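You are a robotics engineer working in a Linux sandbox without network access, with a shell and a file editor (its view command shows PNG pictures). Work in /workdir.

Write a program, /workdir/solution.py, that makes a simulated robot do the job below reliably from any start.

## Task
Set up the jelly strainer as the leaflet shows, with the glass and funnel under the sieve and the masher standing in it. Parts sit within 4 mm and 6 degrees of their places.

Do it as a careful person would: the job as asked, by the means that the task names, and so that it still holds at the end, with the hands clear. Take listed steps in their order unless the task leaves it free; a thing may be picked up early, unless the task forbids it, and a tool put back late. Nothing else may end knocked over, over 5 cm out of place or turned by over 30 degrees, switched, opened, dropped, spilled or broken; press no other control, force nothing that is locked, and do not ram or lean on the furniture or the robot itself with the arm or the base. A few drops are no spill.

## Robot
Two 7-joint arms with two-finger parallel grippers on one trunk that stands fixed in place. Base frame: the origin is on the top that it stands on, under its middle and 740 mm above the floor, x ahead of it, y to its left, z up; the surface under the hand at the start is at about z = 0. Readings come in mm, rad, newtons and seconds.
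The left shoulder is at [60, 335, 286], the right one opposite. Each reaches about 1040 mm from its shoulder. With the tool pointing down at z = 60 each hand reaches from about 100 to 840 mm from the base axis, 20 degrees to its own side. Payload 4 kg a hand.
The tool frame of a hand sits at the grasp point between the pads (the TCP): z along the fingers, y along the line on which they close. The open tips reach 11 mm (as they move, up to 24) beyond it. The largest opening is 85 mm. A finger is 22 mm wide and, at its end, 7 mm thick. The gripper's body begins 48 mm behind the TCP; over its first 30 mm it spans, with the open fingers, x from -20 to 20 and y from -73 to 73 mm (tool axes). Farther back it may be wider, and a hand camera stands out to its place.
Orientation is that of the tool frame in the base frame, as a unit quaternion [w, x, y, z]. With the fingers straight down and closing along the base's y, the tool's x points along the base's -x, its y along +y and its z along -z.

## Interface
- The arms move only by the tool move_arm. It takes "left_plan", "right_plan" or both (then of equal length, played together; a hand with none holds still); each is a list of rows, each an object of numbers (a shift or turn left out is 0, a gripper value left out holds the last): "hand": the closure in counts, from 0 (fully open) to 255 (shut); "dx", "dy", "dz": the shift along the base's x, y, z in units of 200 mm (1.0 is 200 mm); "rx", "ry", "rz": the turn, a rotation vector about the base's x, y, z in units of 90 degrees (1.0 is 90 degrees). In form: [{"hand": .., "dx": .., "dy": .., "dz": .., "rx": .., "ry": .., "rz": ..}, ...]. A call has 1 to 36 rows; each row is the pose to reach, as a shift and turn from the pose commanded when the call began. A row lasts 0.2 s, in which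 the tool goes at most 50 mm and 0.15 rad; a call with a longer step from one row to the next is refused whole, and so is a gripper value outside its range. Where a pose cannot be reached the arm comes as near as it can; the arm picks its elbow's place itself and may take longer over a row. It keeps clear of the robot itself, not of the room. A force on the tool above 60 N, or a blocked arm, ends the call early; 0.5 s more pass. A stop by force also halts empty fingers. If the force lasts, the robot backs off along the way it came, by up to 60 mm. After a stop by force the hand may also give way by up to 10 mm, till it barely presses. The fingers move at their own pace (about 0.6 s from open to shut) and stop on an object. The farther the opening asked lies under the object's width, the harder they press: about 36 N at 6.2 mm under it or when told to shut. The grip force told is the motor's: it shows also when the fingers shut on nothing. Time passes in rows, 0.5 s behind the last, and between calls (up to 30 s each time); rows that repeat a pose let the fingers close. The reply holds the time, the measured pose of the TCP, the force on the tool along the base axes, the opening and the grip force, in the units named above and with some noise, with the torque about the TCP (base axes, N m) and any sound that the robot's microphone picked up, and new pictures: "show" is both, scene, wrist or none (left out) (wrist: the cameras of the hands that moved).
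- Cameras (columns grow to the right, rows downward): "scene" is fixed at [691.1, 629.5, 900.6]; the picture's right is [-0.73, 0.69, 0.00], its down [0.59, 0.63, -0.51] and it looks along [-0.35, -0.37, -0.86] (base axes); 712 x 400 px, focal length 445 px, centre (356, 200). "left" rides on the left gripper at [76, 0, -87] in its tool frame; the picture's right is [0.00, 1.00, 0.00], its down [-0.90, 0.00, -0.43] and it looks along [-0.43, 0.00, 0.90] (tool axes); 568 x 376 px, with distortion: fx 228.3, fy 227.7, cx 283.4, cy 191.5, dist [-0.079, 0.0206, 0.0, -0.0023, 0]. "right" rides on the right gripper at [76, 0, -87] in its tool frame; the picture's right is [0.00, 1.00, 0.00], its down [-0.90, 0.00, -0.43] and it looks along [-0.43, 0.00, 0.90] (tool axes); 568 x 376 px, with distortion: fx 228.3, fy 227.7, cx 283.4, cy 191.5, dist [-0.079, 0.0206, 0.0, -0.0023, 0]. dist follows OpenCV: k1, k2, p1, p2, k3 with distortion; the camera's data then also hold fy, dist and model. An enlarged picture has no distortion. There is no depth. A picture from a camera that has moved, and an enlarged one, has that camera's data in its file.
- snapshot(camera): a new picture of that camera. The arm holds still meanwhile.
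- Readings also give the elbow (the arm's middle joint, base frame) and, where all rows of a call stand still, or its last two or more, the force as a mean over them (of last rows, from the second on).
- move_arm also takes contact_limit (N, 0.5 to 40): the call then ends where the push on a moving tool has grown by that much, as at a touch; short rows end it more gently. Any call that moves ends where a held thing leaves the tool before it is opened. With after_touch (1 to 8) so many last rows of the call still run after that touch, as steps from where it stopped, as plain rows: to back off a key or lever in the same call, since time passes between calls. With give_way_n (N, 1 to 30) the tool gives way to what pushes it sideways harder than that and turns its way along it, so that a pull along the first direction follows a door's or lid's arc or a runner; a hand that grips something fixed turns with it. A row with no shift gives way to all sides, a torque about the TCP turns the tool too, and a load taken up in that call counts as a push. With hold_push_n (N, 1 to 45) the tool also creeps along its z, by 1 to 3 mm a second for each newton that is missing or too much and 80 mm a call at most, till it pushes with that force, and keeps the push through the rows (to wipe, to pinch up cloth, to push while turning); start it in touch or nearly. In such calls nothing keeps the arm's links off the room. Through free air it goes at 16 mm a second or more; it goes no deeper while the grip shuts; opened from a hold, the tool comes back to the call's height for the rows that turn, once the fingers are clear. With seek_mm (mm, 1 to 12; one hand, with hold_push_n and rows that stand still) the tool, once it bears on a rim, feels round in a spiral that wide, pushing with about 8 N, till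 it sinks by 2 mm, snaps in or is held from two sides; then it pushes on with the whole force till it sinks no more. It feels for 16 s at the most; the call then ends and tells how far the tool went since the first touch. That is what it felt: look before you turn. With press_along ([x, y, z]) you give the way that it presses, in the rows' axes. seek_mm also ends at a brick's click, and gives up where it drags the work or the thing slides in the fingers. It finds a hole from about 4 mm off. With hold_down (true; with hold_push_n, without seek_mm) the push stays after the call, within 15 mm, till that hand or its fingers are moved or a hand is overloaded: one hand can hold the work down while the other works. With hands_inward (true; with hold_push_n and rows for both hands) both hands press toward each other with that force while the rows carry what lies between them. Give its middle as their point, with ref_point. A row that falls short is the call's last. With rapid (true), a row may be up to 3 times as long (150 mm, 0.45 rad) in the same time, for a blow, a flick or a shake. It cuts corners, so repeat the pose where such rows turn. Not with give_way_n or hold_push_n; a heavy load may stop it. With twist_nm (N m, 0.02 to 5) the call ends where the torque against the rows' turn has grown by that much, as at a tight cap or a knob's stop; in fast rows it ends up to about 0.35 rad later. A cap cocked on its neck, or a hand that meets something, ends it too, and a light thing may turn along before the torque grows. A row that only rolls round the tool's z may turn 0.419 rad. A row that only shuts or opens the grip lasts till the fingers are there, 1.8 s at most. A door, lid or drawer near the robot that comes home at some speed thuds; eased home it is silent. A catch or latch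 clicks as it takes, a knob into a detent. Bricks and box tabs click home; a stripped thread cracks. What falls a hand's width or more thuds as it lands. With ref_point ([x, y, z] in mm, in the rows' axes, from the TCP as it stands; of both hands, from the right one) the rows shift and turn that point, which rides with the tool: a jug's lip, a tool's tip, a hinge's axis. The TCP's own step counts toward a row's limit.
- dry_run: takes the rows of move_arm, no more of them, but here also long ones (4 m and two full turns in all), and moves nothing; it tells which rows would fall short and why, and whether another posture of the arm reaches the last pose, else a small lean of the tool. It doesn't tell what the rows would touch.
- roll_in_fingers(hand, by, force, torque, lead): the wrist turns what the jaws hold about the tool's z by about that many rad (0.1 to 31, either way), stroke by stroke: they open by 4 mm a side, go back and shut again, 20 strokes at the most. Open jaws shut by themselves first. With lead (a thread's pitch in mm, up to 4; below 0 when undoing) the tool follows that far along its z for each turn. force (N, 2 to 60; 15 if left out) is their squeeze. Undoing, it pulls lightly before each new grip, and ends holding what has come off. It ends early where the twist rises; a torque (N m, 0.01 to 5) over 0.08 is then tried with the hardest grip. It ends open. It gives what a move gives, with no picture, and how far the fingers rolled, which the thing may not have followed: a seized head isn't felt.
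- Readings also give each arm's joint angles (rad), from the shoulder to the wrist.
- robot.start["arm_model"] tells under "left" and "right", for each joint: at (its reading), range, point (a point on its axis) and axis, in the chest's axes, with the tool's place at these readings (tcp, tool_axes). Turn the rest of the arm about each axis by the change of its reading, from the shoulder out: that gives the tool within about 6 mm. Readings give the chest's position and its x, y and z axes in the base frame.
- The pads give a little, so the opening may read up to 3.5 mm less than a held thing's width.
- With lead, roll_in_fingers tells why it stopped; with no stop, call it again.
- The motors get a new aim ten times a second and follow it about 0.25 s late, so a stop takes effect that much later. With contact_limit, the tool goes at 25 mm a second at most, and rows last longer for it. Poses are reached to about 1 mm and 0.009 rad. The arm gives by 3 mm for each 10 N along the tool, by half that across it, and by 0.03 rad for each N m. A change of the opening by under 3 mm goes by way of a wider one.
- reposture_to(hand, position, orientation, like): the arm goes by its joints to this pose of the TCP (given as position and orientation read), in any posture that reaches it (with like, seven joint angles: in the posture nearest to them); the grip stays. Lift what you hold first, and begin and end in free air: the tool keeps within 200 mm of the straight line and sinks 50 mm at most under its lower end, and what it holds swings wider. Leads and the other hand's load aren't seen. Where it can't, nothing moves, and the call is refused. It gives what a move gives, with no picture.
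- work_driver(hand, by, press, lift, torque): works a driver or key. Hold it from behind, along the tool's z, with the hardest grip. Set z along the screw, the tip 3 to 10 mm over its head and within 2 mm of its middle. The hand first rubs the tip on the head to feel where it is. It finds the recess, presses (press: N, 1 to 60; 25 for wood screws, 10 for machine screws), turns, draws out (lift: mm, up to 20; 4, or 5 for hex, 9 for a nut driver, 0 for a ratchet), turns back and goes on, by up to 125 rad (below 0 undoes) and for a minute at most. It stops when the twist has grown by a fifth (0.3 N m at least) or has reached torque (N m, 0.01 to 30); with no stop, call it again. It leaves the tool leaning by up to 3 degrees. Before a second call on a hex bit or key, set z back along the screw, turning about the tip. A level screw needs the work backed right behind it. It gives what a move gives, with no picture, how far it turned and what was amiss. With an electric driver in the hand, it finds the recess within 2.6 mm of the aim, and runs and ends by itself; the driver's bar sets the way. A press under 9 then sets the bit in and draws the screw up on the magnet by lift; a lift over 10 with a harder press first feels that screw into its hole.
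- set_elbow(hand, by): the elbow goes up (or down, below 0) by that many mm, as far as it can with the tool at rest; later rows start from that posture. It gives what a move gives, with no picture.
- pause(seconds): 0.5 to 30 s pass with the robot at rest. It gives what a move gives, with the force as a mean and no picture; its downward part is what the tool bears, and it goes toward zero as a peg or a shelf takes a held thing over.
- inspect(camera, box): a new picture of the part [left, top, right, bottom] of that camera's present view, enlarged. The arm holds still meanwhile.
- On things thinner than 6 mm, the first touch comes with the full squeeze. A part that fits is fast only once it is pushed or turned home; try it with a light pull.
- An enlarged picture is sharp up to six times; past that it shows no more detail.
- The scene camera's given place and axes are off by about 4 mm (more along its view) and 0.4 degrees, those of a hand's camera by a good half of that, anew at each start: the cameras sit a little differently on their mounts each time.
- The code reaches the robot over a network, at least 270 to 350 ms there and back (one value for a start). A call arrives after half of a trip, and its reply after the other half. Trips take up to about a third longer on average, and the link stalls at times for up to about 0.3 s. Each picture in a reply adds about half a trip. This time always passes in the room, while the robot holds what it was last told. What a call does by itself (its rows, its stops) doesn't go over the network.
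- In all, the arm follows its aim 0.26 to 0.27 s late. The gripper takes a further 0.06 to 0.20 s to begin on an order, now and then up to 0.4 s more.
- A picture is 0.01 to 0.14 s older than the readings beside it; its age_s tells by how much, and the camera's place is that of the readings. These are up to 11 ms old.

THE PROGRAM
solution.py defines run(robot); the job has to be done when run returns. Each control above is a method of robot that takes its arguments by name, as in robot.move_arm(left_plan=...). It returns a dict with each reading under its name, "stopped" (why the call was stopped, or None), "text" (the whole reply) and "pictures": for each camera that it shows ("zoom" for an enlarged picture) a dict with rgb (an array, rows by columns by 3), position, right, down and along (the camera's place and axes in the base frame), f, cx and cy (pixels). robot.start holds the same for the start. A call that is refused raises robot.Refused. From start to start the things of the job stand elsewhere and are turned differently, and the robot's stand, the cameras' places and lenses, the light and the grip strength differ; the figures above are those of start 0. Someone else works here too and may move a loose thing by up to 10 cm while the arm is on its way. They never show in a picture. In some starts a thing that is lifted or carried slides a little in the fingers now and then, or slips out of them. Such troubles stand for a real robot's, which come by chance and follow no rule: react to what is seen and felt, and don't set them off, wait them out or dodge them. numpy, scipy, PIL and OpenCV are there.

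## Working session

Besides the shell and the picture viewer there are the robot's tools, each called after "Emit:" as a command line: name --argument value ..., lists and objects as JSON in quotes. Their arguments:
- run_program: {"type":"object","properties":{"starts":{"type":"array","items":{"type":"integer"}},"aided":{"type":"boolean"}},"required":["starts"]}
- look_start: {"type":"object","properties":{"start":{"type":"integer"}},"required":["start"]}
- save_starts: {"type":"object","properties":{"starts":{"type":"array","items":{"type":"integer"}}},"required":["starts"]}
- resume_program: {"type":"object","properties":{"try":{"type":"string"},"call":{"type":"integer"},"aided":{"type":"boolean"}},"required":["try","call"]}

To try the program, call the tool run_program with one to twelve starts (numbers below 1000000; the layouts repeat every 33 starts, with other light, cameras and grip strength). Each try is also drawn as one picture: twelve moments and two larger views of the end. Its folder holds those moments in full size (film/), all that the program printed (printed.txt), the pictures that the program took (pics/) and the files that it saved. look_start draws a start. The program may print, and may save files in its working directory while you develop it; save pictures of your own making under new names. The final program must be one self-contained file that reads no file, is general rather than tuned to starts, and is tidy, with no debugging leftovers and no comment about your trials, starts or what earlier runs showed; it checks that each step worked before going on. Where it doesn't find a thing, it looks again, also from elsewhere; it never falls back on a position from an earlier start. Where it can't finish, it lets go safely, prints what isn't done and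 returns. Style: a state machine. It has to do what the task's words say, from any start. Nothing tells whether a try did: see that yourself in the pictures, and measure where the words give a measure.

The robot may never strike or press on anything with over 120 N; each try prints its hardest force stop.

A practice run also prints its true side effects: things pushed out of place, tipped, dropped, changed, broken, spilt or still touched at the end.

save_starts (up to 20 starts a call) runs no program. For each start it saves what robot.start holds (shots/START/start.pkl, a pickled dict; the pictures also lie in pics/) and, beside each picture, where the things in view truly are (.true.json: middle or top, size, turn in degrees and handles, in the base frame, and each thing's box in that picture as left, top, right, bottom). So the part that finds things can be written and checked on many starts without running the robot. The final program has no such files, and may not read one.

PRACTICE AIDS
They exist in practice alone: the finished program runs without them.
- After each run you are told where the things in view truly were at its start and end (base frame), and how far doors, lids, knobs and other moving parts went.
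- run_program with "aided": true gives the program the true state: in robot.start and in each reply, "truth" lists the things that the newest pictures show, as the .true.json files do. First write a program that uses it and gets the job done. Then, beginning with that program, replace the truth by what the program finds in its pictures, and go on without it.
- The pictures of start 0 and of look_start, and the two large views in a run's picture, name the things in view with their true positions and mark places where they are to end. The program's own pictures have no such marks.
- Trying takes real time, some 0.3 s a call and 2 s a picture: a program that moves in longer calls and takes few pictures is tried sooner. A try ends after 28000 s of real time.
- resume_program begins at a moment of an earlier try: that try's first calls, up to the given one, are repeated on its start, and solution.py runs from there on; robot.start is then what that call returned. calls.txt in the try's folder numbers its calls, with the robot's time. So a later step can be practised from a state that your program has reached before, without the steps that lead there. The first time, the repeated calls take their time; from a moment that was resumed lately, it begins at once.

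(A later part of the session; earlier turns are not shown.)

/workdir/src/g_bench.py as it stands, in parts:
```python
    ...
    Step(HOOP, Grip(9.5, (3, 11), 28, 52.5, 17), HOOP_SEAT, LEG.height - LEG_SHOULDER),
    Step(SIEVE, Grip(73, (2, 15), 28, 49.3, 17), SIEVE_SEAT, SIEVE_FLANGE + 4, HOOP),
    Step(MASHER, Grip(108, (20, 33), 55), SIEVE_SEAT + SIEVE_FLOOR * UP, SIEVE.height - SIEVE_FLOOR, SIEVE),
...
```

```bash
cd /workdir; cat src/i_job.py; cat dev/build.sh; cat dev/z_debug.py
```

```text
# ---------------------------------------------------------------- the job

class State(Enum):
    SURVEY = auto()
    CALIBRATE = auto()
    APPROACH = auto()
    GRASP = auto()
    CARRY = auto()
    INSERT = auto()
    RELEASE = auto()
    CHECK = auto()
    RECOVER = auto()
    PUT_BACK = auto()
    FINISH = auto()
    DONE = auto()


class Lost(Setback):
    """A thing is not where it was last seen."""


GOOD_MATCH = 0.38
PATIENCE = 5  # setbacks in one step


class Job:
    """The state machine. Each state is a method that returns the next state."""

    def __init__(self, robot):
        self.robot, self.bench = robot, Bench()
        self.team = Team(robot, self.bench)
        self.views = list(self.team.first_views)
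        self.arm = self.team.arms[0]  # the one at work
        self.grip = None              # the frame that its tool is to have in the part's
        self.origin = None            # where the part was taken from
        self.setbacks = []            # since the last step was done

    @property
    def step(self):
        return next((step for step in STEPS if step not in self.bench.built), None)

    def run(self):
        state = State.SURVEY
        while state is not State.DONE:
            try:
                state = getattr(self, state.name.lower())()
            except (Setback, self.robot.Refused) as setback:
                print(f"{state.name.lower()}: {setback}")
                self.setbacks.append(setback)
                state = {State.PUT_BACK: State.FINISH, State.FINISH: State.DONE}.get(
                    state, State.RECOVER if len(self.setbacks) < PATIENCE else State.PUT_BACK)

    # ------------------------------------------------------------ the states

    def survey(self):
        """Looks over the table from both sides and finds the things on it."""
        for arm in sorted(self.team.free, key=lambda one: one.pose[1] * one.outward):
            aside = 60 * (len(self.setbacks) % 3)
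            for pose in ((450, arm.outward * (220 + aside), 400, np.pi, 25 * DEG, 0),
                         (230 + aside, arm.outward * 130, 380, np.pi, 0, 0), arm.rests[0]):
                with suppress(Setback):
                    self.team.travel(arm, [np.array(pose, float)])
                    self.views.append(arm.look())
        survey, self.views = Survey(self.views), []
        columns = [arm.chain.column()[0] for arm in self.team.arms]
        missing = self.bench.take_stock(survey, columns, self.arm.load)
        if missing:
            raise Lost("not found: " + ", ".join(kind.name for kind in missing))
        return State.CARRY if self.arm.load else State.CALIBRATE

    def calibrate(self):
        """Finds out how each hand's camera sits on its mount, from three views of the bare foot."""
        poses = self.bench.poses
        for arm in self.team.free:
            if arm.calibrated or self.bench.built:
                continue
            self.arm, views = arm, []
            self.team.park(self.team.other(arm), [poses[FOOT]])
            for before_camera in ((0, 0, 310), (60, -15, 205), (-60, -15, 205)):
                if self.team.face(arm, poses[FOOT][:3, 3] + 30 * UP, before_camera, views):
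                    views.append(arm.look(place(poses[FOOT], FOOT.hull(10))))
                    foot = self.locate(FOOT, views[-1], (7, 7, 3, 0, 0, 0.03 if views[1:] else 0.6))
                    poses[FOOT] = upright(*foot[:2, 3], 0, yaw_of(foot))
            if len(views) > 1:
                mount, foot, miss = calibrate(views, arm.mount, poses[FOOT])
                if miss > 0.7:
                    raise Lost("the views of the foot do not agree")
                arm.mount, arm.calibrated, poses[FOOT] = mount, True, foot
        return State.APPROACH

    def approach(self):
        """Chooses the arm and the grip for the next part, and measures the part from above it."""
        step, team = self.step, self.team
        part, seat = self.bench.next_part(step.kind), self.bench.seat(step)
        options = [(*team.picks(arm, step, part, seat), arm) for arm in team.free if arm.calibrated]
        options = [option for option in options if option[1]]
        if not options:
            self.bench.doubted[step.kind].append(part)
            raise Lost(f"the {step.kind.name} is out of reach")
        _, tools, self.arm = min(options, key=lambda option: option[0] + 40 * (option[2] is not self.arm))
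        team.park(team.other(self.arm), [part, seat])
        chosen = team.travel(self.arm, [self.over(part, tool, 30) for tool in tools])
        self.grip = np.linalg.inv(part) @ tools[chosen]
        self.arm.rest()
        self.sight_part(7)
        return State.GRASP

    def grasp(self):
        """Lowers the open fingers round the part, shuts them and lifts it free."""
        arm, step = self.arm, self.step
        part = self.bench.poses[step.kind]
        start = self.over(part, part @ self.grip, 6)
        arm.glide([raised(start, 20), start], opening=step.grip.opening)
        arm.settle(start, 0.8)
        if arm.shift((0, 0, (part @ self.grip)[2, 3] - start[2]), pace=5, contact_limit=4):
            raise Lost(f"the fingers touched something on their way round the {step.kind.name}")
        self.origin = self.sight_part(2)
        arm.settle(tool_pose(self.origin @ self.grip), 0.8)
        arm.set_opening(0)
        self.expect_hold()
        arm.load, arm.held = step.kind, np.linalg.inv(arm.tool) @ self.bench.poses.pop(step.kind)
        arm.shift((0, 0, step.lift), pace=10)
        self.expect_hold()
        return State.CARRY

    def carry(self):
        """Brings the part over its seat."""
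        self.bring(self.bench.seat(self.step))
        return State.INSERT

    def insert(self):
        """Measures the part in the fingers and the stand under it, and lowers it until it bears."""
        arm, bench = self.arm, self.bench
        part, foot = self.sight_load(), bench.poses[FOOT]
        view = arm.look(place(foot, np.r_[FOOT.hull(5), ring(75, self.step.seat[2] + self.step.depth)]))
        if self.step.kind is LEG:
            self.locate(FOOT, view, (2, 2, 0, 0, 0, 0.02), [(LEG.pieces, part), (bench.built_pieces(), foot)])
        else:
            self.locate(FOOT, view, (2, 2, 0, 0, 0, 0.02), [(arm.load.pieces, part)], bench.built_pieces())
        self.lower(bench.seat(self.step))
        return State.RELEASE

    def release(self):
        """Lets go and draws the hand up."""
        arm, step = self.arm, self.step
        part = self.bench.poses[step.kind] = arm.tool @ arm.held
        arm.set_opening(step.grip.opening)
        arm.load = None
        arm.glide([self.over(part, arm.aim, 20)], pace=20)
        arm.set_opening(FULL_OPENING)
        return State.CHECK

    def check(self):
        """Measures where the part has come to sit."""
        step, bench = self.step, self.bench
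        seat = bench.poses[FOOT] @ frame(step.seat)
        view = self.arm.look(place(seat, step.kind.hull(10)))
        fit = fit_outline([view], step.kind.pieces, seat, (2, 2, 2, 0.02, 0.02, 0.02 * bool(step.kind.period)),
                          others=[(FOOT.pieces + bench.built_pieces(), bench.poses[FOOT])])
        middle = step.kind.height / 2 * UP
        error = place(np.linalg.inv(seat) @ fit.pose, middle) - middle
        if fit.match < GOOD_MATCH or np.linalg.norm(error) > 3.5 or lean_of(fit.pose) > 5 * DEG:
            print(f"the {step.kind.name} does not sit right")
        bench.built[step] = step.seat + error * (1, 1, 0)
        del bench.poses[step.kind]
        self.setbacks.clear()
        return State.APPROACH if self.step else State.FINISH

    def recover(self):
        """Backs off after a setback and decides where to go on."""
        arm = self.arm
        if arm.load and self.holds():
            arm.shift((0, 0, 40), pace=10)
            return State.SURVEY if isinstance(self.setbacks[-1], Lost) else State.CARRY
        arm.load = None
        arm.set_opening(max(arm.opening, self.step.grip.opening))
        arm.shift((0, 0, np.clip(280 - arm.pose[2], 0, 80)), pace=20)
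        arm.set_opening(FULL_OPENING)
        return State.SURVEY

    def put_back(self):
        """Returns a part that cannot be fitted to where it came from."""
        if self.arm.load and self.holds():
            self.bring(self.origin)
            self.sight_load()
            self.lower(self.origin)
            self.release()
        return State.FINISH

    def finish(self):
        """Draws the hands clear, and tells what is not done."""
        undone = [step.kind.name for step in STEPS if step not in self.bench.built]
        print("Not in place: " + ", ".join(undone) if undone else "The strainer is set up.")
        self.team.park(self.arm, [self.bench.poses.get(FOOT, frame())])
        return State.DONE

    # ------------------------------------------------------------ moves within the states

    def over(self, part, tool, clear):
        """The tool's pose, raised until the finger tips are clear of the part's top."""
        top = place(part, self.step.kind.hull())[:, 2].max()
        return raised(tool_pose(tool), top + clear + tip_reach(self.step.grip.opening) - tool[2, 3])

    def as_held(self, seat):
        """The seat turned, as far as the part's shape allows, the way the part is now."""
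        yaw, period = yaw_of(self.arm.tool @ self.arm.held), self.step.kind.period
        return upright(*seat[:3, 3], yaw + (wrap(yaw_of(seat) - yaw, period) if period else 0))

    def bring(self, seat):
        arm, team = self.arm, self.team
        team.park(team.other(arm), [arm.tool, seat])
        hovers = team.hovers(arm, arm.pose, self.step, self.as_held(seat), arm.held, team.obstacles(arm))
        team.travel(arm, cheapest(*hovers, 8))
        arm.rest()

    def lower(self, seat):
        arm, step = self.arm, self.step
        seated = tool_pose(self.as_held(seat) @ np.linalg.inv(arm.held))
        entry = raised(seated, step.depth + 3)
        if not arm.glide([raised(entry, max(arm.pose[2] - entry[2] - 4, 3)), entry], pace=5, contact_limit=5):
            arm.settle(entry, 0.45 if step.kind is LEG else 0.7)
            arm.shift((0, 0, -step.depth - 6), pace=4, contact_limit=5)
        self.expect_hold()
        if arm.pose[2] > seated[2] + 2.5:
            raise Setback(f"the {step.kind.name} stopped {arm.pose[2] - seated[2]:.0f} mm short of its seat")

    # ------------------------------------------------------------ looking and feeling

    def holds(self):
        least, most = self.step.grip.widths
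        return least < self.arm.opening < most

    def expect_hold(self):
        if not self.holds():
            raise Lost(f"the fingers, {self.arm.opening:.0f} mm apart, do not hold the {self.step.kind.name}")

    def locate(self, kind, view, spread, others=(), extra=()):
        """Measures a thing, with any extra pieces on it, near where it was last seen."""
        fit = fit_outline([view], [*kind.pieces, *extra], self.bench.poses[kind], spread, others=others)
        if fit.match < GOOD_MATCH:
            self.bench.doubted[kind].append(self.bench.poses[kind])
            raise Lost(f"the {kind.name} is not where it was")
        self.bench.poses[kind] = fit.pose
        return fit.pose

    def sight_part(self, spread):
        """Measures the part that is to be taken."""
        kind, poses = self.step.kind, self.bench.poses
        view = self.arm.look(place(poses[kind], kind.hull(2 * spread + 6)))
        lean, others = (0.01, [(self.bench.block_pieces(), poses[BLOCK])]) if kind is LEG else (0, [])
        return self.locate(kind, view, (spread, spread, 0, lean, lean, kind.period * spread / 24), others)

    def sight_load(self):
        """Measures how the part sits in the fingers."""
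        arm = self.arm
        self.expect_hold()
        guess = arm.tool @ arm.held
        hull = place(guess, arm.load.hull(10))
        fit = fit_held(arm.look(np.r_[hull, hull - 25 * UP]), arm.load, guess)
        if fit.match < GOOD_MATCH:
            raise Setback(f"the {arm.load.name} cannot be made out in the fingers")
        arm.held = np.linalg.inv(arm.tool) @ fit.pose
        return fit.pose


def run(robot):
    Job(robot).run()
cd /workdir/src; cat [a-y]_*.py > ../dev/sol.py
if [ "$1" = dev ]; then cat ../dev/sol.py ../dev/z_debug.py > ../solution.py; fi
if [ "$1" = final ]; then cp ../dev/sol.py ../solution.py; fi


# ---- development logging
import pickle, time as _time, traceback
np.set_printoptions(precision=2, suppress=True, linewidth=200)
_LOG = open('log.txt', 'w'); _S = dict(t=0, n=0, truth=[], fits=[], job=None)
def log(*a): print(f"[{_S['n']} {_S['t']:.0f}]", *a, file=_LOG, flush=True)
class Spy:
    def __init__(s, r): s._r = r; s.start = r.start; s.Refused = r.Refused
    def __getattr__(s, name):
        f = getattr(s._r, name)
        def g(**k):
            try: r = f(**k)
            except s.Refused as e:
                log('REFUSED', name, e); raise
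            _S['n'] += 1; _S['t'] = r.get('time', _S['t'])
            if r.get('truth'): _S['truth'] = r['truth']
            if name in ('move_arm', 'reposture_to', 'set_elbow'):
                h = k.get('hand') or ('left' if 'left_plan' in k else 'right')
                extra = {a: b for a, b in r.items() if 'sound' in a or 'heard' in a}
                log('   ', name[:4], h[0], len(k.get(h + '_plan', [])), {a: b for a, b in k.items() if a in ('contact_limit', 'seek_mm')} or '', r[h + '_position'], 'F', r[h + '_contact_force'], 'w', r[h + '_gripper_width'], r[h + '_grip_force'], 'q', np.array(r[h + '_joint angles']), r['stopped'] or '', extra or '')
                head = r['text'].split('time:')[0].strip()
                if len(head) > 60 and 'as much as was asked' not in head: log('      TEXT', head[:400].replace('\n', ' '))
            return r
        return g
_fit = fit_outline
def fit_outline(views, pieces, guess, spread, pivot=None, others=()):
    return _note(_fit(views, pieces, guess, spread, pivot, others), views, pieces, guess, spread, pivot, others)
_held = fit_held
def fit_held(view, kind, guess):
    _S['quiet'] = 1; f = _held(view, kind, guess); _S['quiet'] = 0
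    return _note(f, [view], kind.pieces, guess, (1, 0.7, 0.5, 0.005, 0.01, 0.01), view.tool, ())
def _note(f, views, pieces, guess, spread, pivot, others):
    if 'dist' not in views[0].picture and not _S.get('quiet'):
        name = next((k.name for k in (FOOT, HOOP, FUNNEL, GLASS, SIEVE, MASHER, LEG, BLOCK) if k.pieces[0] is pieces[0]), '?')
        d = f.pose @ np.linalg.inv(guess)
        log('  fit', len(_S['fits']), name, f'm{f.match:.2f} n{f.points}', f.pose[:3, 3], 'd', f.pose[:3, 3] - guess[:3, 3], Rotation.from_matrix(d[:3, :3]).as_rotvec() / DEG, f'lean {lean_of(f.pose) / DEG:.1f}', *[('T', t['centre'][:2], t['foot_top_z']) for t in _S['truth'] if t['name'].endswith(name) and np.linalg.norm(t['centre'][:2] - f.pose[:2, 3]) < 20])
        v = views[0]; ser = lambda ps: [(type(p).__name__, p.__dict__) for p in ps]
        _S['fits'].append(dict(name=name, call=_S['n'], view=(v.picture, v.camera, v.tool, v.opening), pieces=ser(pieces), guess=guess, spread=spread, pivot=pivot, others=[(ser(p), w) for p, w in others], pose=f.pose, match=f.match, truth=_S['truth']))
    return f
_cal = calibrate
def calibrate(views, mount, guess):
    r = _cal(views, mount, guess); D = np.linalg.inv(mount) @ r[0]
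    log('  calib', D[:3, 3], Rotation.from_matrix(D[:3, :3]).as_rotvec() / DEG, r[1][:3, 3], 'miss', round(r[2], 2)); return r
_stock = Bench.take_stock
def _ts(self, survey, *a):
    _S.setdefault('surveys', []).append([(v.picture, v.camera, v.tool, v.opening) for v in survey.views])
    r = _stock(self, survey, *a)
    log('  stock', {k.name: (*p[:2, 3].round().astype(int).tolist(), round(yaw_of(p) / DEG)) for k, p in self.poses.items()}, len(self.quinces), survey.wall(1), survey.wall(-1)); return r
Bench.take_stock = _ts
def _wrap(name):
    f = getattr(Job, name)
    def g(self):
        log(name.upper(), self.step.kind.name if self.step else '', f'cpu {_time.process_time():.0f}')
        try: return f(self)
        except Setback as e:
            log('SETBACK', e); raise
    setattr(Job, name, g)
for _s in State:
    if _s is not State.DONE: _wrap(_s.name.lower())
def run(robot):
    try:
        _S['job'] = Job(Spy(robot)); _S['job'].run()
    except Exception:
        log(traceback.format_exc()); print(traceback.format_exc()[-600:])
    pickle.dump(dict(fits=_S['fits'], surveys=_S.get('surveys')), open('fits.pkl', 'wb'))
```

```bash
cd /workdir; cat src/d_shapes.py src/e_fit.py src/f_find.py
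```

```text
# ---------------------------------------------------------------- shapes

class Lathe:
    """A round solid. Its profile of (radius, height) runs outward, up and back inward."""

    def __init__(self, profile, at=(0, 0, 0)):
        self.at = np.array(at, float)
        self.r, self.z = np.array(profile, float).T
        self.dr, self.dz = np.diff(self.r), np.diff(self.z)
        self.dz[self.dz == 0] = 1e-3

    def shifted(self, by):
        return Lathe(np.c_[self.r, self.z], self.at + by)

    def outline(self, eye, spacing):
        """Points on the contours and sharp rims that face the eye, with their directions."""
        eye = eye - self.at
        far, bearing = np.hypot(*eye[:2]) + 1e-6, np.arctan2(eye[1], eye[0])
        limit = self.r[:-1] * self.dz + self.dr * (eye[2] - self.z[:-1])
        sharp = abs(wrap(np.diff(np.arctan2(self.dz, self.dr)))) > 42 * DEG
        points, directions = [np.zeros((0, 3))], [np.zeros((0, 3))]
        for i in range(1, len(self.dr)):
            count = int(np.clip(2 * np.pi * self.r[i] / spacing, 12, 72))
            angles = np.linspace(0, 2 * np.pi, count, endpoint=False)
            lower, upper = (self.dz[j] * far * np.cos(angles) > limit[j] for j in (i - 1, i))
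            angles = bearing + angles[lower | upper if sharp[i - 1] else lower != upper]
            points.append(self.r[i] * heading(angles) + self.z[i] * UP)
            directions.append(heading(angles + np.pi / 2))
        for i in np.flatnonzero(abs(limit) < abs(self.dz) * far):
            for angle in bearing + np.array([-1, 1]) * np.arccos(limit[i] / (self.dz[i] * far)):
                start = self.r[i] * heading(angle) + self.z[i] * UP
                line = along_line(start, self.dr[i] * heading(angle) + self.dz[i] * UP, eye, spacing)
                points.append(line[0])
                directions.append(line[1])
        return np.concatenate(points) + self.at, np.concatenate(directions)

    def hides(self, points, eye):
        start, ray = (points - self.at)[..., None], unit(eye - points)[..., None]
        level, climb = self.r[:-1] * self.dz + self.dr * (start[:, 2] - self.z[:-1]), self.dr * ray[:, 2]
        a = self.dz ** 2 * (ray[:, :2] ** 2).sum(1) - climb ** 2 + 1e-12
        b = self.dz ** 2 * (ray[:, :2] * start[:, :2]).sum(1) - climb * level
        c = self.dz ** 2 * (start[:, :2] ** 2).sum(1) - level ** 2
        root = np.sqrt(np.maximum(b * b - a * c, 0))
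        distance = np.array([root - b, -root - b]) / a
        share = (start[:, 2] + distance * ray[:, 2] - self.z[:-1]) / self.dz
        crossed = (root > 1e-3 * self.dz ** 2) & (distance > 1) & (share > 0) & (share < 1)
        return crossed.any((0, 2))


class Brick:
    """A box between two corners."""

    def __init__(self, low, high):
        self.bounds = np.sort(np.array([low, high], float), axis=0)

    def outline(self, eye, spacing):
        facing, lines = np.array([eye < self.bounds[0], eye > self.bounds[1]]), []
        for along, a, b in ((0, 1, 2), (1, 2, 0), (2, 0, 1)):
            for i, j in ((0, 0), (0, 1), (1, 0), (1, 1)):
                if facing[i, a] or facing[j, b]:
                    start = self.bounds[0].copy()
                    start[[a, b]] = self.bounds[i, a], self.bounds[j, b]
                    span = np.eye(3)[along] * (self.bounds[1] - self.bounds[0])
                    lines.append(along_line(start, span, eye, spacing))
        return tuple(np.concatenate(column) for column in zip(*lines))

    def hides(self, points, eye):
        distances = (self.bounds[:, None] - points) / (unit(eye - points) + 1e-12)
        return np.maximum(distances.min(0).max(1), 0) + 1 < distances.max(0).min(1)


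class Wires:
    """Straight edges, each given by its two ends."""

    def __init__(self, ends):
        self.ends = np.array(ends, float)

    def outline(self, eye, spacing):
        lines = [along_line(start, end - start, eye, spacing / 2) for start, end in self.ends]
        return tuple(np.concatenate(column) for column in zip(*lines))

    def hides(self, points, eye):
        return np.zeros(len(points), bool)


def along_line(start, span, eye, spacing):
    count = int(np.clip(np.linalg.norm(np.cross(span, unit(eye - start - span / 2))) / spacing + 0.5, 0, 30))
    return start + (np.arange(count)[:, None] + 0.5) / max(count, 1) * span, np.tile(unit(span), (count, 1))


def ring(radius, height, count=12):
    return radius * heading(np.arange(count) * 2 * np.pi / count) + height * UP


@dataclass(frozen=True, eq=False, repr=False)
class Kind:
    """What one kind of thing looks like."""
    name: str
    pieces: list        # its solids
    radius: float
    height: float
    tint: str           # its colour, as a key of TINTS
    body: np.ndarray    # points that show that colour
    around: np.ndarray  # points that do not
    period: float = 0   # the turn after which it looks the same; 0 if it is round

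    def hull(self, margin=0.0):
        return np.r_[ring(self.radius + margin, 0), ring(self.radius + margin, self.height)]

    @cached_property
    def skin(self):
        """Points all over a thing that is made of round solids."""
        rings = [piece.at + ring(r, z, int(r / 4) + 1) for piece in self.pieces
                 for r0, z0, dr, dz in zip(piece.r, piece.z, piece.dr, piece.dz) if dz > 0.1
                 for r, z in np.linspace((r0, z0), (r0 + dr, z0 + dz), int(dz / 20) + 1, endpoint=False)]
        return np.concatenate(rings)


TRIPOD = ring(70, 0, 3)
BLOCK_HOLES = np.array([(-50, 0, 8), (0, 0, 8), (50, 0, 8)], float)
FOOT_PLATE, SOCKET_TOP, LEG_SHOULDER = 13.0, 47.0, 178.0
FUNNEL_LEDGE, SIEVE_FLANGE, SIEVE_FLOOR = 14.0, 69.0, 3.8

FOOT = Kind(
    "foot",
    [Lathe([(0, 0), (86, 0), (86, 10), (0, 10)])]
    + [Lathe([(11.5, 13), (11.5, SOCKET_TOP), (6, SOCKET_TOP), (6, 13)], at) for at in TRIPOD],
    86, 47, "blue", np.r_[ring(20, 10, 6), ring(50, 10), ring(76, 10)], ring(105, 0), 120 * DEG)
HOOP = Kind(
    "hoop",
    [Lathe([(52, 0), (56, 0), (56, 16), (49, 16), (49, 0), (52, 0)])]
    + [Lathe([(11, 0), (11, 10), (4.6, 10), (4.6, 0)], at) for at in TRIPOD],
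    81, 16, "blue", ring(52.5, 15, 24), np.r_[ring(25, 0), ring(95, 0, 6)], 120 * DEG)
FUNNEL = Kind(
    "funnel",
    [Lathe([(19, 0), (21, 0), (21, 14), (27, 14), (40, 36), (40, 46), (37, 46), (37, 36), (18.2, 15),
            (17.5, 0), (19, 0)])],
    40, 46, "red", np.r_[ring(33, 46), ring(22, 46, 6)], ring(70, 25))
GLASS = Kind(
    "glass",
    [Lathe([(0, 0), (26, 0), (28, 4), (28, 62), (25.5, 71), (25.5, 78), (22.5, 78), (22.5, 70), (25, 4)])],
    28, 78, "white", np.r_[ring(19, 15, 6), ring(20, 42, 6), ring(21, 72, 8)], ring(62, 39))
SIEVE = Kind(
    "sieve",
    [Lathe([(0, 0), (25, 0), (44, 52), (48, 69), (55, 69), (55, 72), (48, 72), (48, 84), (45, 84), (45, 69),
            (41.5, 52), (22.3, 3.5), (0, 3.5)])],
    55, 84, "grey", np.r_[ring(39, 84), ring(20, 84, 6)], ring(85, 50))
MASHER = Kind(
    "masher",
    [Lathe([(0, 0), (21, 0), (24, 21), (21.5, 38), (11, 59), (11, 96), (15, 106.5), (15, 116), (8, 122),
            (0, 122)])],
    24, 122, "beech", np.r_[ring(16, 22, 8), ring(5, 60, 3), ring(5, 85, 3), ring(8, 110, 3)], ring(50, 10))
LEG = Kind(
    "leg",
    [Lathe([(0, 0), (4.6, 0), (6, 2), (6, LEG_SHOULDER), (4, LEG_SHOULDER), (4, 191), (1.5, 197),
            (0, 197)])],
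    6, 197, "white", np.linspace((0, 0, 5), (0, 0, 175), 18), ring(20, 90))
BLOCK = Kind(
    "leg block", [Brick((-80, -35, 0), (80, 35, 38))],
    88, 38, "brown", corners((-70, -35, 0, 35, 70), (-25, 0, 25), (38,)),
    np.r_[corners((-60, 0, 60), (-62, 62), (19,)), corners((-105, 105), (-15, 15), (19,))], np.pi)
SHEET = np.array([(-210, -95, 3), (210, -95, 3), (210, 52, 264), (-210, 52, 264)], float)
LEAFLET = Kind(
    "leaflet", [Wires(np.stack([SHEET, np.roll(SHEET, 1, axis=0)], 1))],
    230, 265, "paper", np.linspace(np.linspace((-190, -86, 20), (190, -86, 20), 7),
                                   np.linspace((-190, 38, 240), (190, 38, 240), 7), 4).reshape(-1, 3),
    np.r_[corners((-180, -90, 0, 90, 180), (-120,), (0,)), corners((-240, 240), (-100, -60), (0,))], 2 * np.pi)
QUINCE = Kind("quince", [], 48, 92, "yellow", np.r_[ring(24, 42), ring(8, 60, 3)], ring(75, 42))


# ---------------------------------------------------------------- fitting shapes to pictures

EDGE_CHANNELS = np.array([[1.5, -1.5, 0], [0, -1.5, 1.5], [1 / 3, 1 / 3, 1 / 3]], np.float32)


def nudged(pose, pivot, change):
    """The pose shifted along and turned about the axes of the pivot frame."""
    move = frame(change[:3], Rotation.from_rotvec(change[3:]).as_matrix())
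    return pivot @ move @ np.linalg.inv(pivot) @ pose


def visible_outline(view, pieces, pose, others, step=4.0):
    """The outline's points in sight, about step pixels apart, and their directions."""
    eye = view.camera[:3, 3]
    local_eye = place(np.linalg.inv(pose), eye)
    spacing = step * np.linalg.norm(local_eye) / view.picture["f"]
    points, directions = (np.concatenate(column) for column in
                          zip(*(piece.outline(local_eye, spacing) for piece in pieces)))
    points, directions = place(pose, points), directions @ pose[:3, :3].T
    seen = view.sample(view.unhidden, view.project(points)[None])[0] > 0.5
    for solids, where in [(pieces, pose)] + list(others):
        inverse = np.linalg.inv(where)
        for solid in solids:
            seen &= ~solid.hides(place(inverse, points), place(inverse, eye))
    return points[seen], directions[seen]


def edges_across(view, points, directions, pivot, reach):
    """For each outline point: how it moves across itself with the pose, and the edges on that line."""
    pixels = view.project(points)
    normals = unit(view.project(points + 0.1 * directions) - pixels)[:, ::-1] * (1, -1)
    axes = pivot[:3, :3].T
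    motions = np.concatenate([np.broadcast_to(axes[:, None], (3,) + points.shape),
                              np.cross(axes[:, None], points - pivot[:3, 3])])
    slopes = ((view.project(points + 1e-3 * motions) - pixels) * normals).sum(-1).T / 1e-3
    line = pixels[:, None] + np.arange(-reach - 2, reach + 3)[:, None] * normals[:, None]
    colours = view.sample(view.smooth, line) @ EDGE_CHANNELS.T
    contrast = np.linalg.norm(colours[:, 2:] - colours[:, :-2], axis=-1)
    before, here, after = contrast[:, :-2], contrast[:, 1:-1], contrast[:, 2:]
    peak = (here > before) & (here >= after) & (view.sample(view.unhidden, line)[:, 2:-2] > 0.5)
    nearby = cv2.dilate(here, np.ones((1, 9), np.uint8))
    faint = 0.06 * colours[:, 2:-2, 2] + 1
    strength = peak * here ** 2 / (here ** 2 + faint ** 2) * np.sqrt(here / (nearby + 1e-9))
    offsets = np.arange(-reach, reach + 1) + peak * 0.5 * (after - before) / (2 * here - before - after + 1e-9)
    return slopes, strength, offsets


@dataclass
class Fit:
    pose: np.ndarray
    match: float = 0.0  # the share of the outline in sight that lies on edges
    points: int = 0


def fit_outline(views, pieces, guess, spread, pivot=None, others=()):
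    """The pose near the guess at which the outline lies best on the pictures' edges.

    The spread tells how far off the guess may be, along and about the axes of the pivot.
    """
    pivot, spread = guess if pivot is None else pivot, np.array(spread, float)
    change = np.zeros(6)

    def measure(reach):
        pose, found = nudged(guess, pivot, change * spread), []
        moved_pivot = pivot @ frame((change * spread)[:3])
        for view in views:
            points, directions = visible_outline(view, pieces, pose, others)
            if len(points) >= 8:
                found.append(edges_across(view, points, directions, moved_pivot, reach))
        if not found:
            raise Setback("nothing of it is in sight")
        slopes, strength, offsets = (np.concatenate(column) for column in zip(*found))
        return slopes * spread, strength, offsets

    dice, reach = np.random.default_rng(0), 70
    trials = dice.uniform(-1.8, 1.8, (300 * np.count_nonzero(spread), 6)) * (spread > 0)
    trials *= np.linspace(0, 1, len(trials))[:, None] ** 0.25
    try:
        for blur in (4.0, 2.0, 1.0):
            slopes, strength, _ = measure(reach)
            blur = np.clip(0.15 * (trials @ slopes.T).std(), 0.8, blur)
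            field = np.exp(grey_dilation(np.log(strength + 1e-4), mode="nearest",
                                         structure=-0.5 * (np.arange(-10, 11)[None] / blur) ** 2))
            for _ in range(np.count_nonzero(spread) - 1):
                columns = np.clip(((trials - change) @ slopes.T).round().astype(int) + reach, 0, 2 * reach)
                scores = field[np.arange(len(slopes)), columns].mean(1) - 0.006 * (trials ** 2).sum(1)
                elite = trials[np.argsort(-scores)[:len(trials) // 20]]
                a, b, c = elite[dice.integers(len(elite), size=(3, len(trials) - len(elite)))]
                trials = np.r_[elite, a + dice.uniform(0, 0.9, (len(a), 1)) * (b - c)]
            change = elite[0]
        for width in (2.0, 1.4, 1.0, 1.0):
            slopes, strength, offsets = measure(6)
            weights = strength * np.exp(-0.5 * (offsets / width) ** 2)
            best = np.arange(len(slopes)), weights.argmax(1)
            weighted = slopes.T * weights[best] / 4
            change = change + np.linalg.solve(weighted @ slopes + np.eye(6), weighted @ offsets[best] - change)
    except Setback:
        return Fit(guess)
    return Fit(nudged(guess, pivot, change * spread), float(weights[best].mean()), len(slopes))



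def fit_held(view, kind, guess):
    """The pose of a part in the fingers, where it may have slid down or swung."""
    best = fit_outline([view], kind.pieces, guess, (1, 0.7, 0.5, 0.005, 0.01, 0.01), view.tool)
    bar = best.match + 0.06
    for drop, swing in product((0, 7, 14, 21), (0, 0.2, -0.2)):
        start = frame(-drop * UP) @ nudged(guess, view.tool, np.array([0, 0, 0, 0, swing, 0]))
        fit = fit_outline([view], kind.pieces, start, (3.5, 1, 3, 0.02, 0.07, 0.03), view.tool)
        if fit.match > bar and fit.points > 0.7 * best.points:
            best, bar = fit, fit.match
    return best


def calibrate(views, mount, guess):
    """The camera's true mount and the foot's pose, from views of the foot from several sides."""
    fits = [fit_outline([view], FOOT.pieces, guess, (4, 4, 3, 0.01, 0.01, 0.03)) for view in views]
    marks = np.r_[TRIPOD + SOCKET_TOP * UP, ring(60, FOOT_PLATE, 3) * (-1, -1, 1)]
    seen = [view.project(place(fit.pose, marks)) for view, fit in zip(views, fits)]
    spread = np.array([3, 3, 3, 0.006, 0.006, 0.006, 30, 30, 0.3])

    def unpack(values):
        x, y, yaw = (values * spread)[6:]
        return nudged(mount, mount, (values * spread)[:6]), guess @ upright(x, y, 0, yaw)

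    def misses(values):
        trial_mount, foot = unpack(values)
        pixels = [View(view.picture, view.tool @ trial_mount).project(place(foot, marks)) for view in views]
        return np.r_[np.ravel(np.subtract(pixels, seen)), 0.5 * values]

    solution = least_squares(misses, np.zeros(9))
    return unpack(solution.x) + (np.sqrt(np.mean(solution.fun ** 2)),)

# ---------------------------------------------------------------- finding things on the table

# Lower and upper bounds of redness, blueness and brightness, counted from the table's own.
TINTS = {
    "table": ((-0.06, -0.1, -0.7), (0.07, 0.07, 0.5)),
    "blue": ((-9, 0.33, -9), (-0.24, 9, 9)),
    "red": ((0.45, -9, -9), (9, 9, 9)),
    "white": ((-0.3, 0.07, -0.2), (-0.06, 0.33, 9)),
    "grey": ((-0.27, 0.16, -1.5), (-0.08, 0.4, 0.2)),
    "beech": ((0.032, -0.26, -9), (0.22, -0.02, 9)),
    "brown": ((0.055, -0.12, -9), (0.3, 0.12, -0.1)),
    "paper": ((-0.17, 0.0, -9), (-0.035, 0.22, 0.1)),
    "yellow": ((-0.2, -9, -9), (0.15, -0.27, 9)),
}
CELL = 5.0
TABLE = table_grid(np.arange(-220, 900, CELL), np.arange(-900, 900, CELL))


def tinted(colours, tint):
    low, high = np.array(TINTS[tint], np.float32)
    if tint == "beech":  # shade alone makes the table nearly as red
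        colours = colours + colours[..., 2:] * np.array([0.125, 0, 0], np.float32)
    inside = np.minimum(colours - low, high - colours) / np.array([0.04, 0.04, 0.2], np.float32)
    return np.clip(inside + 0.5, 0, 1).prod(-1)


class Survey:
    """What a set of wide views tells about where things stand."""

    def __init__(self, views):
        self.views, self.layers = views, {}

    def layer(self, tint, height):
        """For each place at this height: the share of the views that show the tint there."""
        if (tint, height) not in self.layers:
            votes, voters = 0.0, 0.2
            for view in self.views:
                pixels = view.project(TABLE + height * UP)
                seen = view.sample(view.unhidden, pixels)
                votes = votes + seen * view.sample(tinted(view.colour - view.table_colour, tint), pixels)
                voters = voters + seen
            self.layers[tint, height] = votes / voters
        return self.layers[tint, height]

    @cached_property
    def inland(self):
        """How far each place lies inside the hull of the largest stretch of table top."""
        wood = cv2.morphologyEx(np.uint8(self.layer("table", 0) > 0.4), cv2.MORPH_OPEN, np.ones((5, 5), np.uint8))
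        stretches = cv2.findContours(wood, cv2.RETR_EXTERNAL, cv2.CHAIN_APPROX_SIMPLE)[0]
        if not stretches:
            raise Setback("the table is not in sight")
        top = cv2.fillConvexPoly(0 * wood, cv2.convexHull(max(stretches, key=cv2.contourArea)), 1)
        return CELL * cv2.distanceTransform(top, cv2.DIST_L2, 3)

    def share(self, tint, points):
        return np.mean([np.roll(self.layer(tint, 20 * round(z / 20)), (-round(x / CELL), -round(y / CELL)), (0, 1))
                        for x, y, z in points], axis=0)

    def candidates(self, kind, taken, count):
        """The places, outside the taken ones, where the colours look most like this kind."""
        yaws = np.arange(0, kind.period, 7.5 * DEG) if kind.period >= np.pi else [0.0]
        turned = [upright(0, 0, 0, yaw) for yaw in yaws]
        scores = np.array([self.share(kind.tint, place(turn, kind.body))
                           - self.share(kind.tint, place(turn, kind.around)) for turn in turned])
        best = scores.max(0) * (kind is LEAFLET or self.inland > 0.7 * kind.radius)
        best[clearance(taken, TABLE[:, :, None] + 5 * UP, 0) < min(kind.radius, 30) - 10] = 0
        for _ in range(count):
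            cell = np.unravel_index(best.argmax(), best.shape)
            if best[cell] < 0.15:
                break
            yield upright(*TABLE[cell], yaws[scores[:, cell[0], cell[1]].argmax()]), best[cell]
            best[np.linalg.norm(TABLE - TABLE[cell], axis=-1) < 60] = 0

    def confirm(self, kind, guess):
        """The mean of the outline's fits in the views that show the place best."""
        def merit(view):
            seen = view.sample(view.unhidden, view.project(place(guess, kind.body))[None]).mean()
            return seen ** 2 / np.linalg.norm(view.camera[:3, 3] - guess[:3, 3])

        spread = (6 + kind.radius / 25,) * 2 + (0, 0, 0, 24 / kind.radius if kind.period >= np.pi else kind.period / 3.4)
        fits = [fit_outline([view], kind.pieces, guess, spread) for view in sorted(self.views, key=merit)[-3:]]
        fits = sorted((fit for fit in fits if fit.points), key=lambda fit: fit.match * np.sqrt(fit.points))
        if not fits:
            return Fit(guess)
        match = np.average([fit.match for fit in fits], weights=[fit.points for fit in fits])
        return Fit(fits[-1].pose, match, fits[-1].points)

    def find(self, kind, taken, doubted):
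        """The likeliest pose of this kind, or None. Each doubt about a place halves its rating."""
        best, best_rating = None, 0.01
        for guess, colour in self.candidates(kind, taken, 8 if kind is LEAFLET else 3):
            fit = self.confirm(kind, guess)
            rating = colour * fit.match ** 2 / 2 ** sum(gap(fit.pose, pose) < 25 for pose in doubted)
            if rating > best_rating:
                best, best_rating = fit.pose, rating
        return best

    def wall(self, outward):
        """How far to this side the table meets a wall; infinite if none is in sight."""
        strip = table_grid(np.arange(120, 450, CELL), outward * np.arange(200, 1000, CELL))
        seen = warm = wood = np.zeros(strip.shape[:2], bool)
        for view in self.views:
            pixels = view.project(strip)
            shown = view.sample(view.unhidden, pixels) > 0.5
            colour = view.sample(view.colour, pixels) - view.table_colour
            seen, warm = seen | shown, warm | shown & (colour[..., 0] > -0.045)
            wood = wood | shown & (tinted(colour, "table") > 0.5)
        seen, warm, wood = (cells.sum(0).reshape(-1, 4).mean(1) * CELL for cells in (seen, warm, wood))
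        bands = np.flatnonzero(seen >= 100)
        last_warm, last_wood = (bands[some[bands] > 0.1 * seen[bands]].max(initial=-1) for some in (warm, wood))
        return 200 + 4 * CELL * (last_wood + 1) if (bands > last_warm).sum() >= 3 else np.inf
```

```bash
cd /workdir; cat dev/mock.py dev/mk2.py dev/summ.py dev/brief.sh dev/show.py dev/tools.py
```

```text
from tools import *
import sol,sys,io,contextlib
class Refused(Exception):pass
class Fake:
    Refused=Refused
    def __init__(s,n):
        s.start=d=start(n);ch=frame(d["chest position"], np.array(d["chest axes"]).T)
        s.c={h:Chain(d['arm_model'][h],ch) for h in('left','right')};s.q={h:np.array(d[h+'_joint angles']) for h in s.c};s.T={h:toolof(d,h) for h in s.c};s.w={h:85. for h in s.c};s.t=0;s.elb=0
        s.M={h:np.linalg.inv(s.T[h])@camera_frame(d['pictures'][h]) for h in s.c};s.minslack=9;s.minroom=99
    def rep(s,text=''):
        r=dict(stopped=None,text=text)
        for h in s.c:
            x,y,z,w=Rotation.from_matrix(s.T[h][:3,:3]).as_quat()
            r.update({h+'_position':s.T[h][:3,3].copy(),h+'_orientation':[w,x,y,z],h+'_joint angles':s.q[h],h+'_gripper_width':s.w[h],h+'_contact_force':[0,0,0]})
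        return r
    def move_arm(s,**k):
        h='left' if 'left_plan' in k else 'right';T0=s.T[h];text='';s.t+=.9
        for r in k[h+'_plan']:
            T=frame(T0[:3,3]+200*np.array([r['dx'],r['dy'],r['dz']]),Rotation.from_rotvec(np.pi/2*np.array([r['rx'],r['ry'],r['rz']])).as_matrix()@T0[:3,:3])
            assert np.linalg.norm(T[:3,3]-s.T[h][:3,3])<=50 and Rotation.from_matrix(T[:3,:3]@s.T[h][:3,:3].T).magnitude()<=.15
            q,sl=s.c[h].converge(s.q[h][None],tool_pose(T)[None],3);s.q[h]=q[0];s.T[h]=T;s.t+=.2
            s.minslack=min(s.minslack,sl[0])
            if sl[0]<0:text='out of reach';print('OOR',q[0],tool_pose(T))
            if 'hand' in r: s.w[h]=85*(1-r['hand']/255) if r['hand']<255 else np.mean(s.job.step.grip.widths)
        return s.rep(text)
    def pause(s,**k): s.t+=.9;return s.rep()
    def set_elbow(s,hand,by):
        q=s.c[hand].posture(tool_pose(s.T[hand])[None])[0][0];s.q[hand]=s.q[hand]+wrap(q-s.q[hand]);s.t+=3;s.elb+=1;return s.rep()
    def reposture_to(s,hand,position,orientation,like):
        s.q[hand]=np.array(like);s.t+=8;s.elb+=1;return s.rep()
    def snapshot(s,camera,box=None):
        C=s.T[camera]@s.M[camera];p=dict(s.start['pictures'][camera],position=C[:3,3],right=C[:3,0],down=C[:3,1],along=C[:3,2]);s.t+=.5
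        return dict(pictures={camera:p,'zoom':p})
    inspect=snapshot
WALL={1:790,2:790,3:400,4:590,7:750,10:890,11:840,12:790,13:590,15:790,16:790,19:690,20:990,21:640,24:690,26:690,32:690,8:690,23:590,27:690,29:690,30:640}
def trial(n,seed=0):
    T=layout(n);rng=np.random.default_rng(seed*100+n)
    if seed:
        for k in(GLASS,FUNNEL,HOOP,SIEVE,MASHER,FOOT):
            for _ in range(30):
                p=frame(heading(rng.uniform(0,7))*rng.uniform(30,100))@T[k][0];B=Bench();B.poses={a:b[0] for a,b in T.items() if a not in(k,LEG)}
                if clearance(B.obstacles()+[Rod((60,y,0),(60,y,99),50) for y in(330,-330)],(p[:3,3]+5*UP)[None],0)>k.radius+15 and p[0,3]>-40:T[k]=[p];break
    sol.fit_outline=lambda v,p,g,*a,**k:Fit(g,.9,100)
    sol.calibrate=lambda v,m,g:(m,g,0)
    Survey.find=lambda self,kind,*a:T[kind][0]
    Survey.candidates=lambda self,kind,*a:[(p,1) for p in T.get(QUINCE,[])]
    Survey.wall=lambda self,o:WALL.get(n%33,np.inf) if o>0 else np.inf
    R=Fake(n);J=R.job=Job(R);used=[];g=J.grasp
    def grasp(): used.append(J.arm.side[0]+(f'{J.arm.pose[4]/DEG:.0f}' if abs(J.arm.pose[4])>.05 else ''));return g()
    J.grasp=grasp;o=io.StringIO();t=time.time()
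    with contextlib.redirect_stdout(o):J.run()
    return f"{n}/{seed} {' '.join(used)} t{R.t:.0f} e{R.elb} cpu{time.time()-t:.0f} sl{R.minslack:.2f} "+o.getvalue().replace('The strainer is set up.\n','').replace('\n','; ')[:230]
def f(a):return trial(*a)
if __name__=='__main__':
    from multiprocessing import Pool
    seed=int(sys.argv[1]);ns=[int(a) for a in sys.argv[2:]] or list(range(33))+[36,69,135]
    with Pool(2) as P:
        for r in P.imap(f,[(n,seed) for n in ns]):print(r,flush=True)
from mock import *
orig=Chain.route;cnt=[0]
def route(self,joints,start,goal,balls,obstacles,floor=0.):
    r=orig(self,joints,start,goal,balls,obstacles,floor)
    if r is None and cnt[0]<1:
        cnt[0]+=1
        st=self.unwound(start,self.sense*joints[6]);paths=np.array(list(self.routes(st,self.unwound(goal),floor)));P,sl=self.follow(joints,paths);room=self.room(P,balls,obstacles)
        print('FAIL',st,self.unwound(goal),joints,file=sys.stderr)
        for i in np.argsort(-np.minimum(sl*300,room.min(1)))[:3]:
            j=room[i].argmin();w=np.argmin([self.room(P[i,j][None],balls,[o])[0] for o in obstacles])
            print('  ',i,sl[i].round(2),room[i,[0,-1]],room[i].min().round(),j,w,len(obstacles),P[i,-1],P[i,:,3].min().round(2),file=sys.stderr)
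    return r
Chain.route=route
for n in sys.argv[2:]: cnt[0]=0;print(trial(int(n),int(sys.argv[1]))[:100])
import re,sys,glob,numpy as np
for d in sorted(sum((glob.glob(f'/workdir/runs/{int(a):03d}_*') for a in sys.argv[1:]),[])):
    st='';out=[];prev=None
    for l in open(d+'/log.txt'):
        m=re.match(r'\[(\d+) \d+\] ([A-Z_]+) ',l)
        if m and m[2] not in('SETBACK','REFUSED'):st=m[2]
        m=re.search(r'fit (\d+) (\S+) .*?m([\d.]+) n(\d+) \[(.*?)\] d \[(.*?)\] \[(.*?)\]',l)
        if m:
            dd=np.array(m[6].split(),float);r=np.array(m[7].split(),float);ma=float(m[3])
            if st!='CALIBRATE' and (ma<.5 or (st!='APPROACH' and (np.linalg.norm(dd)>(5 if m[2]=='sieve' and st=='INSERT' else 3) or np.linalg.norm(r)>3))): out.append(f"{st[:3]}{m[1]} {m[2]} m{ma} d{np.linalg.norm(dd):.1f} r{np.linalg.norm(r):.1f}")
        if 'calib' in l and 'miss' in l and float(l.split()[-1])>.3: out.append('miss'+l.split()[-1])
        if 'SETBACK' in l or 'REFUSED' in l or 'TEXT' in l or 'sound' in l or ('stopped' in l and 'as much as' not in l): out.append('<'+re.sub(r' +',' ',re.sub(r'q \[.*?\]','',l.strip()))[:200]+'>')
    print(d.split('/')[-1],'; '.join(out))
# usage: brief.sh run start
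f=/workdir/runs/$(printf %03d $1)_start$2/log.txt
sed -n '/APPROACH/,$p' $f | grep -E "fit|SETB|contact|TEXT|REFUSED|GRASP|INSERT|CHECK|RECOV|Error|force|left the|sound" | sed -E 's/ q \[[^]]*\]//; s/ +/ /g; s/the force on the tool changed by as much as was asked/TOUCH/; s/cpu [0-9]+//; s/\{.contact_limit.: ([0-9]+)\}/cl\1/' | cut -c1-${3:-130}
from tools import *
import sys
run,s=int(sys.argv[1]),int(sys.argv[2]);F=data(run,s)['fits'];ns=[int(a) for a in sys.argv[3:]]
ims=[]
for n in ns:
    im=fitpic(F[n],1.5 if len(ns)<=2 else 1);cv2.putText(im,f"{n} {F[n]['name']} {F[n]['match']:.2f}",(5,20),0,.6,(255,255,0),2);ims.append(im)
sheet(ims,min(3,len(ims)) if len(ims)!=4 else 2,'/workdir/v/a.png',1 if len(ns)<=6 else .8)
from common import *
from sol import *
import glob,time
np.set_printoptions(precision=2,suppress=True,linewidth=170)
def pic(run,n,kind='zoom'):
    d=glob.glob(f'/workdir/runs/{run:03d}_*')[0] if isinstance(run,int) else run
    p=json.load(open(f'{d}/pics/{n:03d}_{kind}.json'))
    p['rgb']=np.array(Image.open(f'{d}/pics/{n:03d}_{kind}.png'))[...,:3]
    return p
def toolof(d,h):
    w,x,y,z=d[h+'_orientation'];return frame(d[h+'_position'],Rotation.from_quat([x,y,z,w]).as_matrix())
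def startviews(s):
    d=start(s);return [View(d['pictures'][h],camera_frame(d['pictures'][h]),toolof(d,h),85) for h in('left','right')]
NAMES={'strainer foot':FOOT,'sieve hoop':HOOP,'jam funnel':FUNNEL,'jelly glass':GLASS,'cone sieve':SIEVE,'wooden masher':MASHER,'leg block':BLOCK,'strainer leg':LEG,'windfall quince':QUINCE,'leaflet':LEAFLET}
def truepose(t):
    k=NAMES.get(t['name']);c=np.array(t['centre']);y=t['yaw']*DEG
    if k is HOOP: c=c-12.3*heading(y+np.pi/2)
    if k in(HOOP,FOOT): y+=np.pi/2
    return upright(c[0],c[1],max(0,t['foot_top_z'][0]),y)
def overlay(v,items,sc=1,im=None):
    im=cv2.resize(v.picture['rgb'],None,fx=sc,fy=sc,interpolation=cv2.INTER_CUBIC) if im is None else im
    for pieces,pose,col in items:
        for u in v.project(visible_outline(v,pieces,pose,())[0]): cv2.circle(im,tuple(int(round((a+.5)*sc-.5)) for a in u),1 if sc>1.2 else 0,col,-1)
    return im
def rundir(run,s=None): return sorted(glob.glob(f'/workdir/runs/{run:03d}_start{"*" if s is None else s}'))[0]
def data(run,s=None): return pickle.load(open(rundir(run,s)+'/fits.pkl','rb'))
def deser(ps):
    import sol
    out=[]
    for n,d in ps:
        o=object.__new__(getattr(sol,n));o.__dict__.update(d);out.append(o)
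    return out
def fitpic(f,sc=1,guess=False):
    v=View(*f['view']);im=cv2.resize(v.picture['rgb'],None,fx=sc,fy=sc,interpolation=cv2.INTER_CUBIC)
    for pose,col in ([(f['guess'],(255,0,255))] if guess else [])+[(f['pose'],(0,255,0))]:
        for u in v.project(visible_outline(v,deser(f['pieces']),pose,[(deser(p),w) for p,w in f['others']])[0]): cv2.circle(im,tuple(int(round((a+.5)*sc-.5)) for a in u),1,col,-1)
    return im
def layout(s):
    T={}
    for q in sorted(int(x.split('/')[-1]) for x in glob.glob('/workdir/shots/*')):
        if q%33==s%33:
            for t in truth(q):
                k=NAMES.get(t['name'])
                if k and not any(gap(truepose(t),p)<10 for p in T.get(k,[])): T.setdefault(k,[]).append(truepose(t))
    if BLOCK not in T: T[BLOCK]=[upright(306,-93,0,93*DEG)]
    return T
```

View /workdir/start0/pics/000_scene.png

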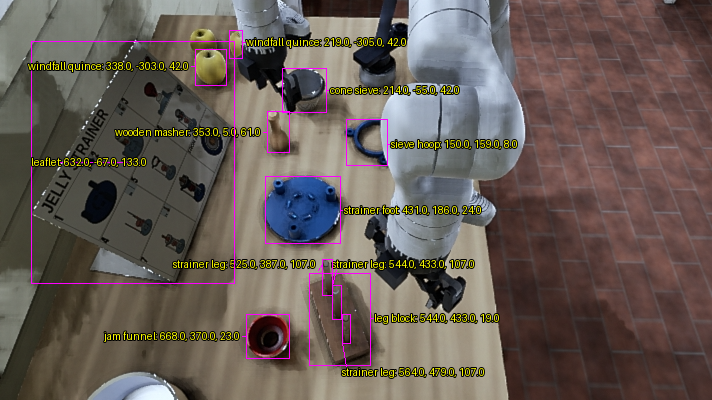

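```bash
cd /workdir; sed -i 's/Grip(73, (2, 15), 28, 49.3, 17)/Grip(79.5, (2, 9), 22, 46.5, 19)/' src/g_bench.py; sh dev/build.sh dev; cd dev; OMP_NUM_THREADS=1 timeout 560 python mock.py 0 2>&1 | cut -c1-130
```

```text
0/0 l-12 l l l l r r l t335 e7 cpu25 sl0.12 
1/0 l r-12 l l l l r r t336 e6 cpu28 sl0.07 
2/0 r r-12 l l-12 l l r r t354 e11 cpu53 sl0.03 
3/0 r-12 r-12 r r12 r-12 r r r t282 e2 cpu42 sl0.07 carry: the right arm has no clear way; carry: the right arm has no clear way; 
4/0 r r r l l l r-12 r t322 e4 cpu35 sl0.04 
5/0 l-12 l-12 l l l r12 l l t347 e7 cpu31 sl0.11 
6/0 l-12 l l l-12 l r l l t341 e6 cpu27 sl0.09 
7/0 l r l l l l r r t343 e4 cpu39 sl0.07 
8/0 r r-12 l l l l r r t342 e8 cpu43 sl0.04 
9/0 l l-34 l l l l r r t335 e8 cpu34 sl0.09 
10/0 r-12 l-34 l12 l l l l l t338 e8 cpu27 sl0.09 
11/0 r12 l-34 l l-12 l l l l t344 e8 cpu29 sl0.13 
12/0 r l-34 l l l l r l t337 e9 cpu33 sl0.12 
13/0 r r r r l l r-12 r t337 e8 cpu33 sl0.11 
14/0 l-12 l12 l l l l l l t327 e5 cpu25 sl0.09 
15/0 r l-24 l l l l r l t350 e6 cpu27 sl0.09 
16/0 r-12 l l l l l r r t348 e9 cpu25 sl0.08 
17/0 l l l l l r l l t340 e8 cpu27 sl0.11 
18/0 l l l l l r l l t353 e10 cpu35 sl0.13 
19/0 r r-12 l l l l r r t326 e6 cpu46 sl0.06 
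20/0 l-24 l-24 l l-24 l-12 l l l t336 e8 cpu36 sl0.07 
21/0 l r l l-12 l-12 l r r t341 e5 cpu32 sl0.07 
22/0 r l l l l-12 r l l t342 e7 cpu34 sl0.08 
23/0 r r-12 r l l l r-12 r t334 e6 cpu48 sl0.11 
24/0 r r-12 r l l l r r t343 e8 cpu65 sl0.14 
25/0 l l l l l l l l-24 t327 e5 cpu29 sl0.12 
26/0 r r l l l l r r t341 e8 cpu30 sl0.08 
27/0 r r l l l l l-12 r t355 e11 cpu33 sl0.08 
28/0 l12 l12 l l l l r r l t368 e8 cpu32 sl-0.01 OOR [-0.09  0.57  0.7   2.38 -0.9   0.67  3.12] [297.   429.    52.34   1.57   0.
29/0 r r l l l l r r t333 e8 cpu35 sl0.06 
30/0 r r l l l l r r t342 e8 cpu43 sl0.08 
31/0 l12 l l l l r12 l l t355 e9 cpu32 sl0.11 
```

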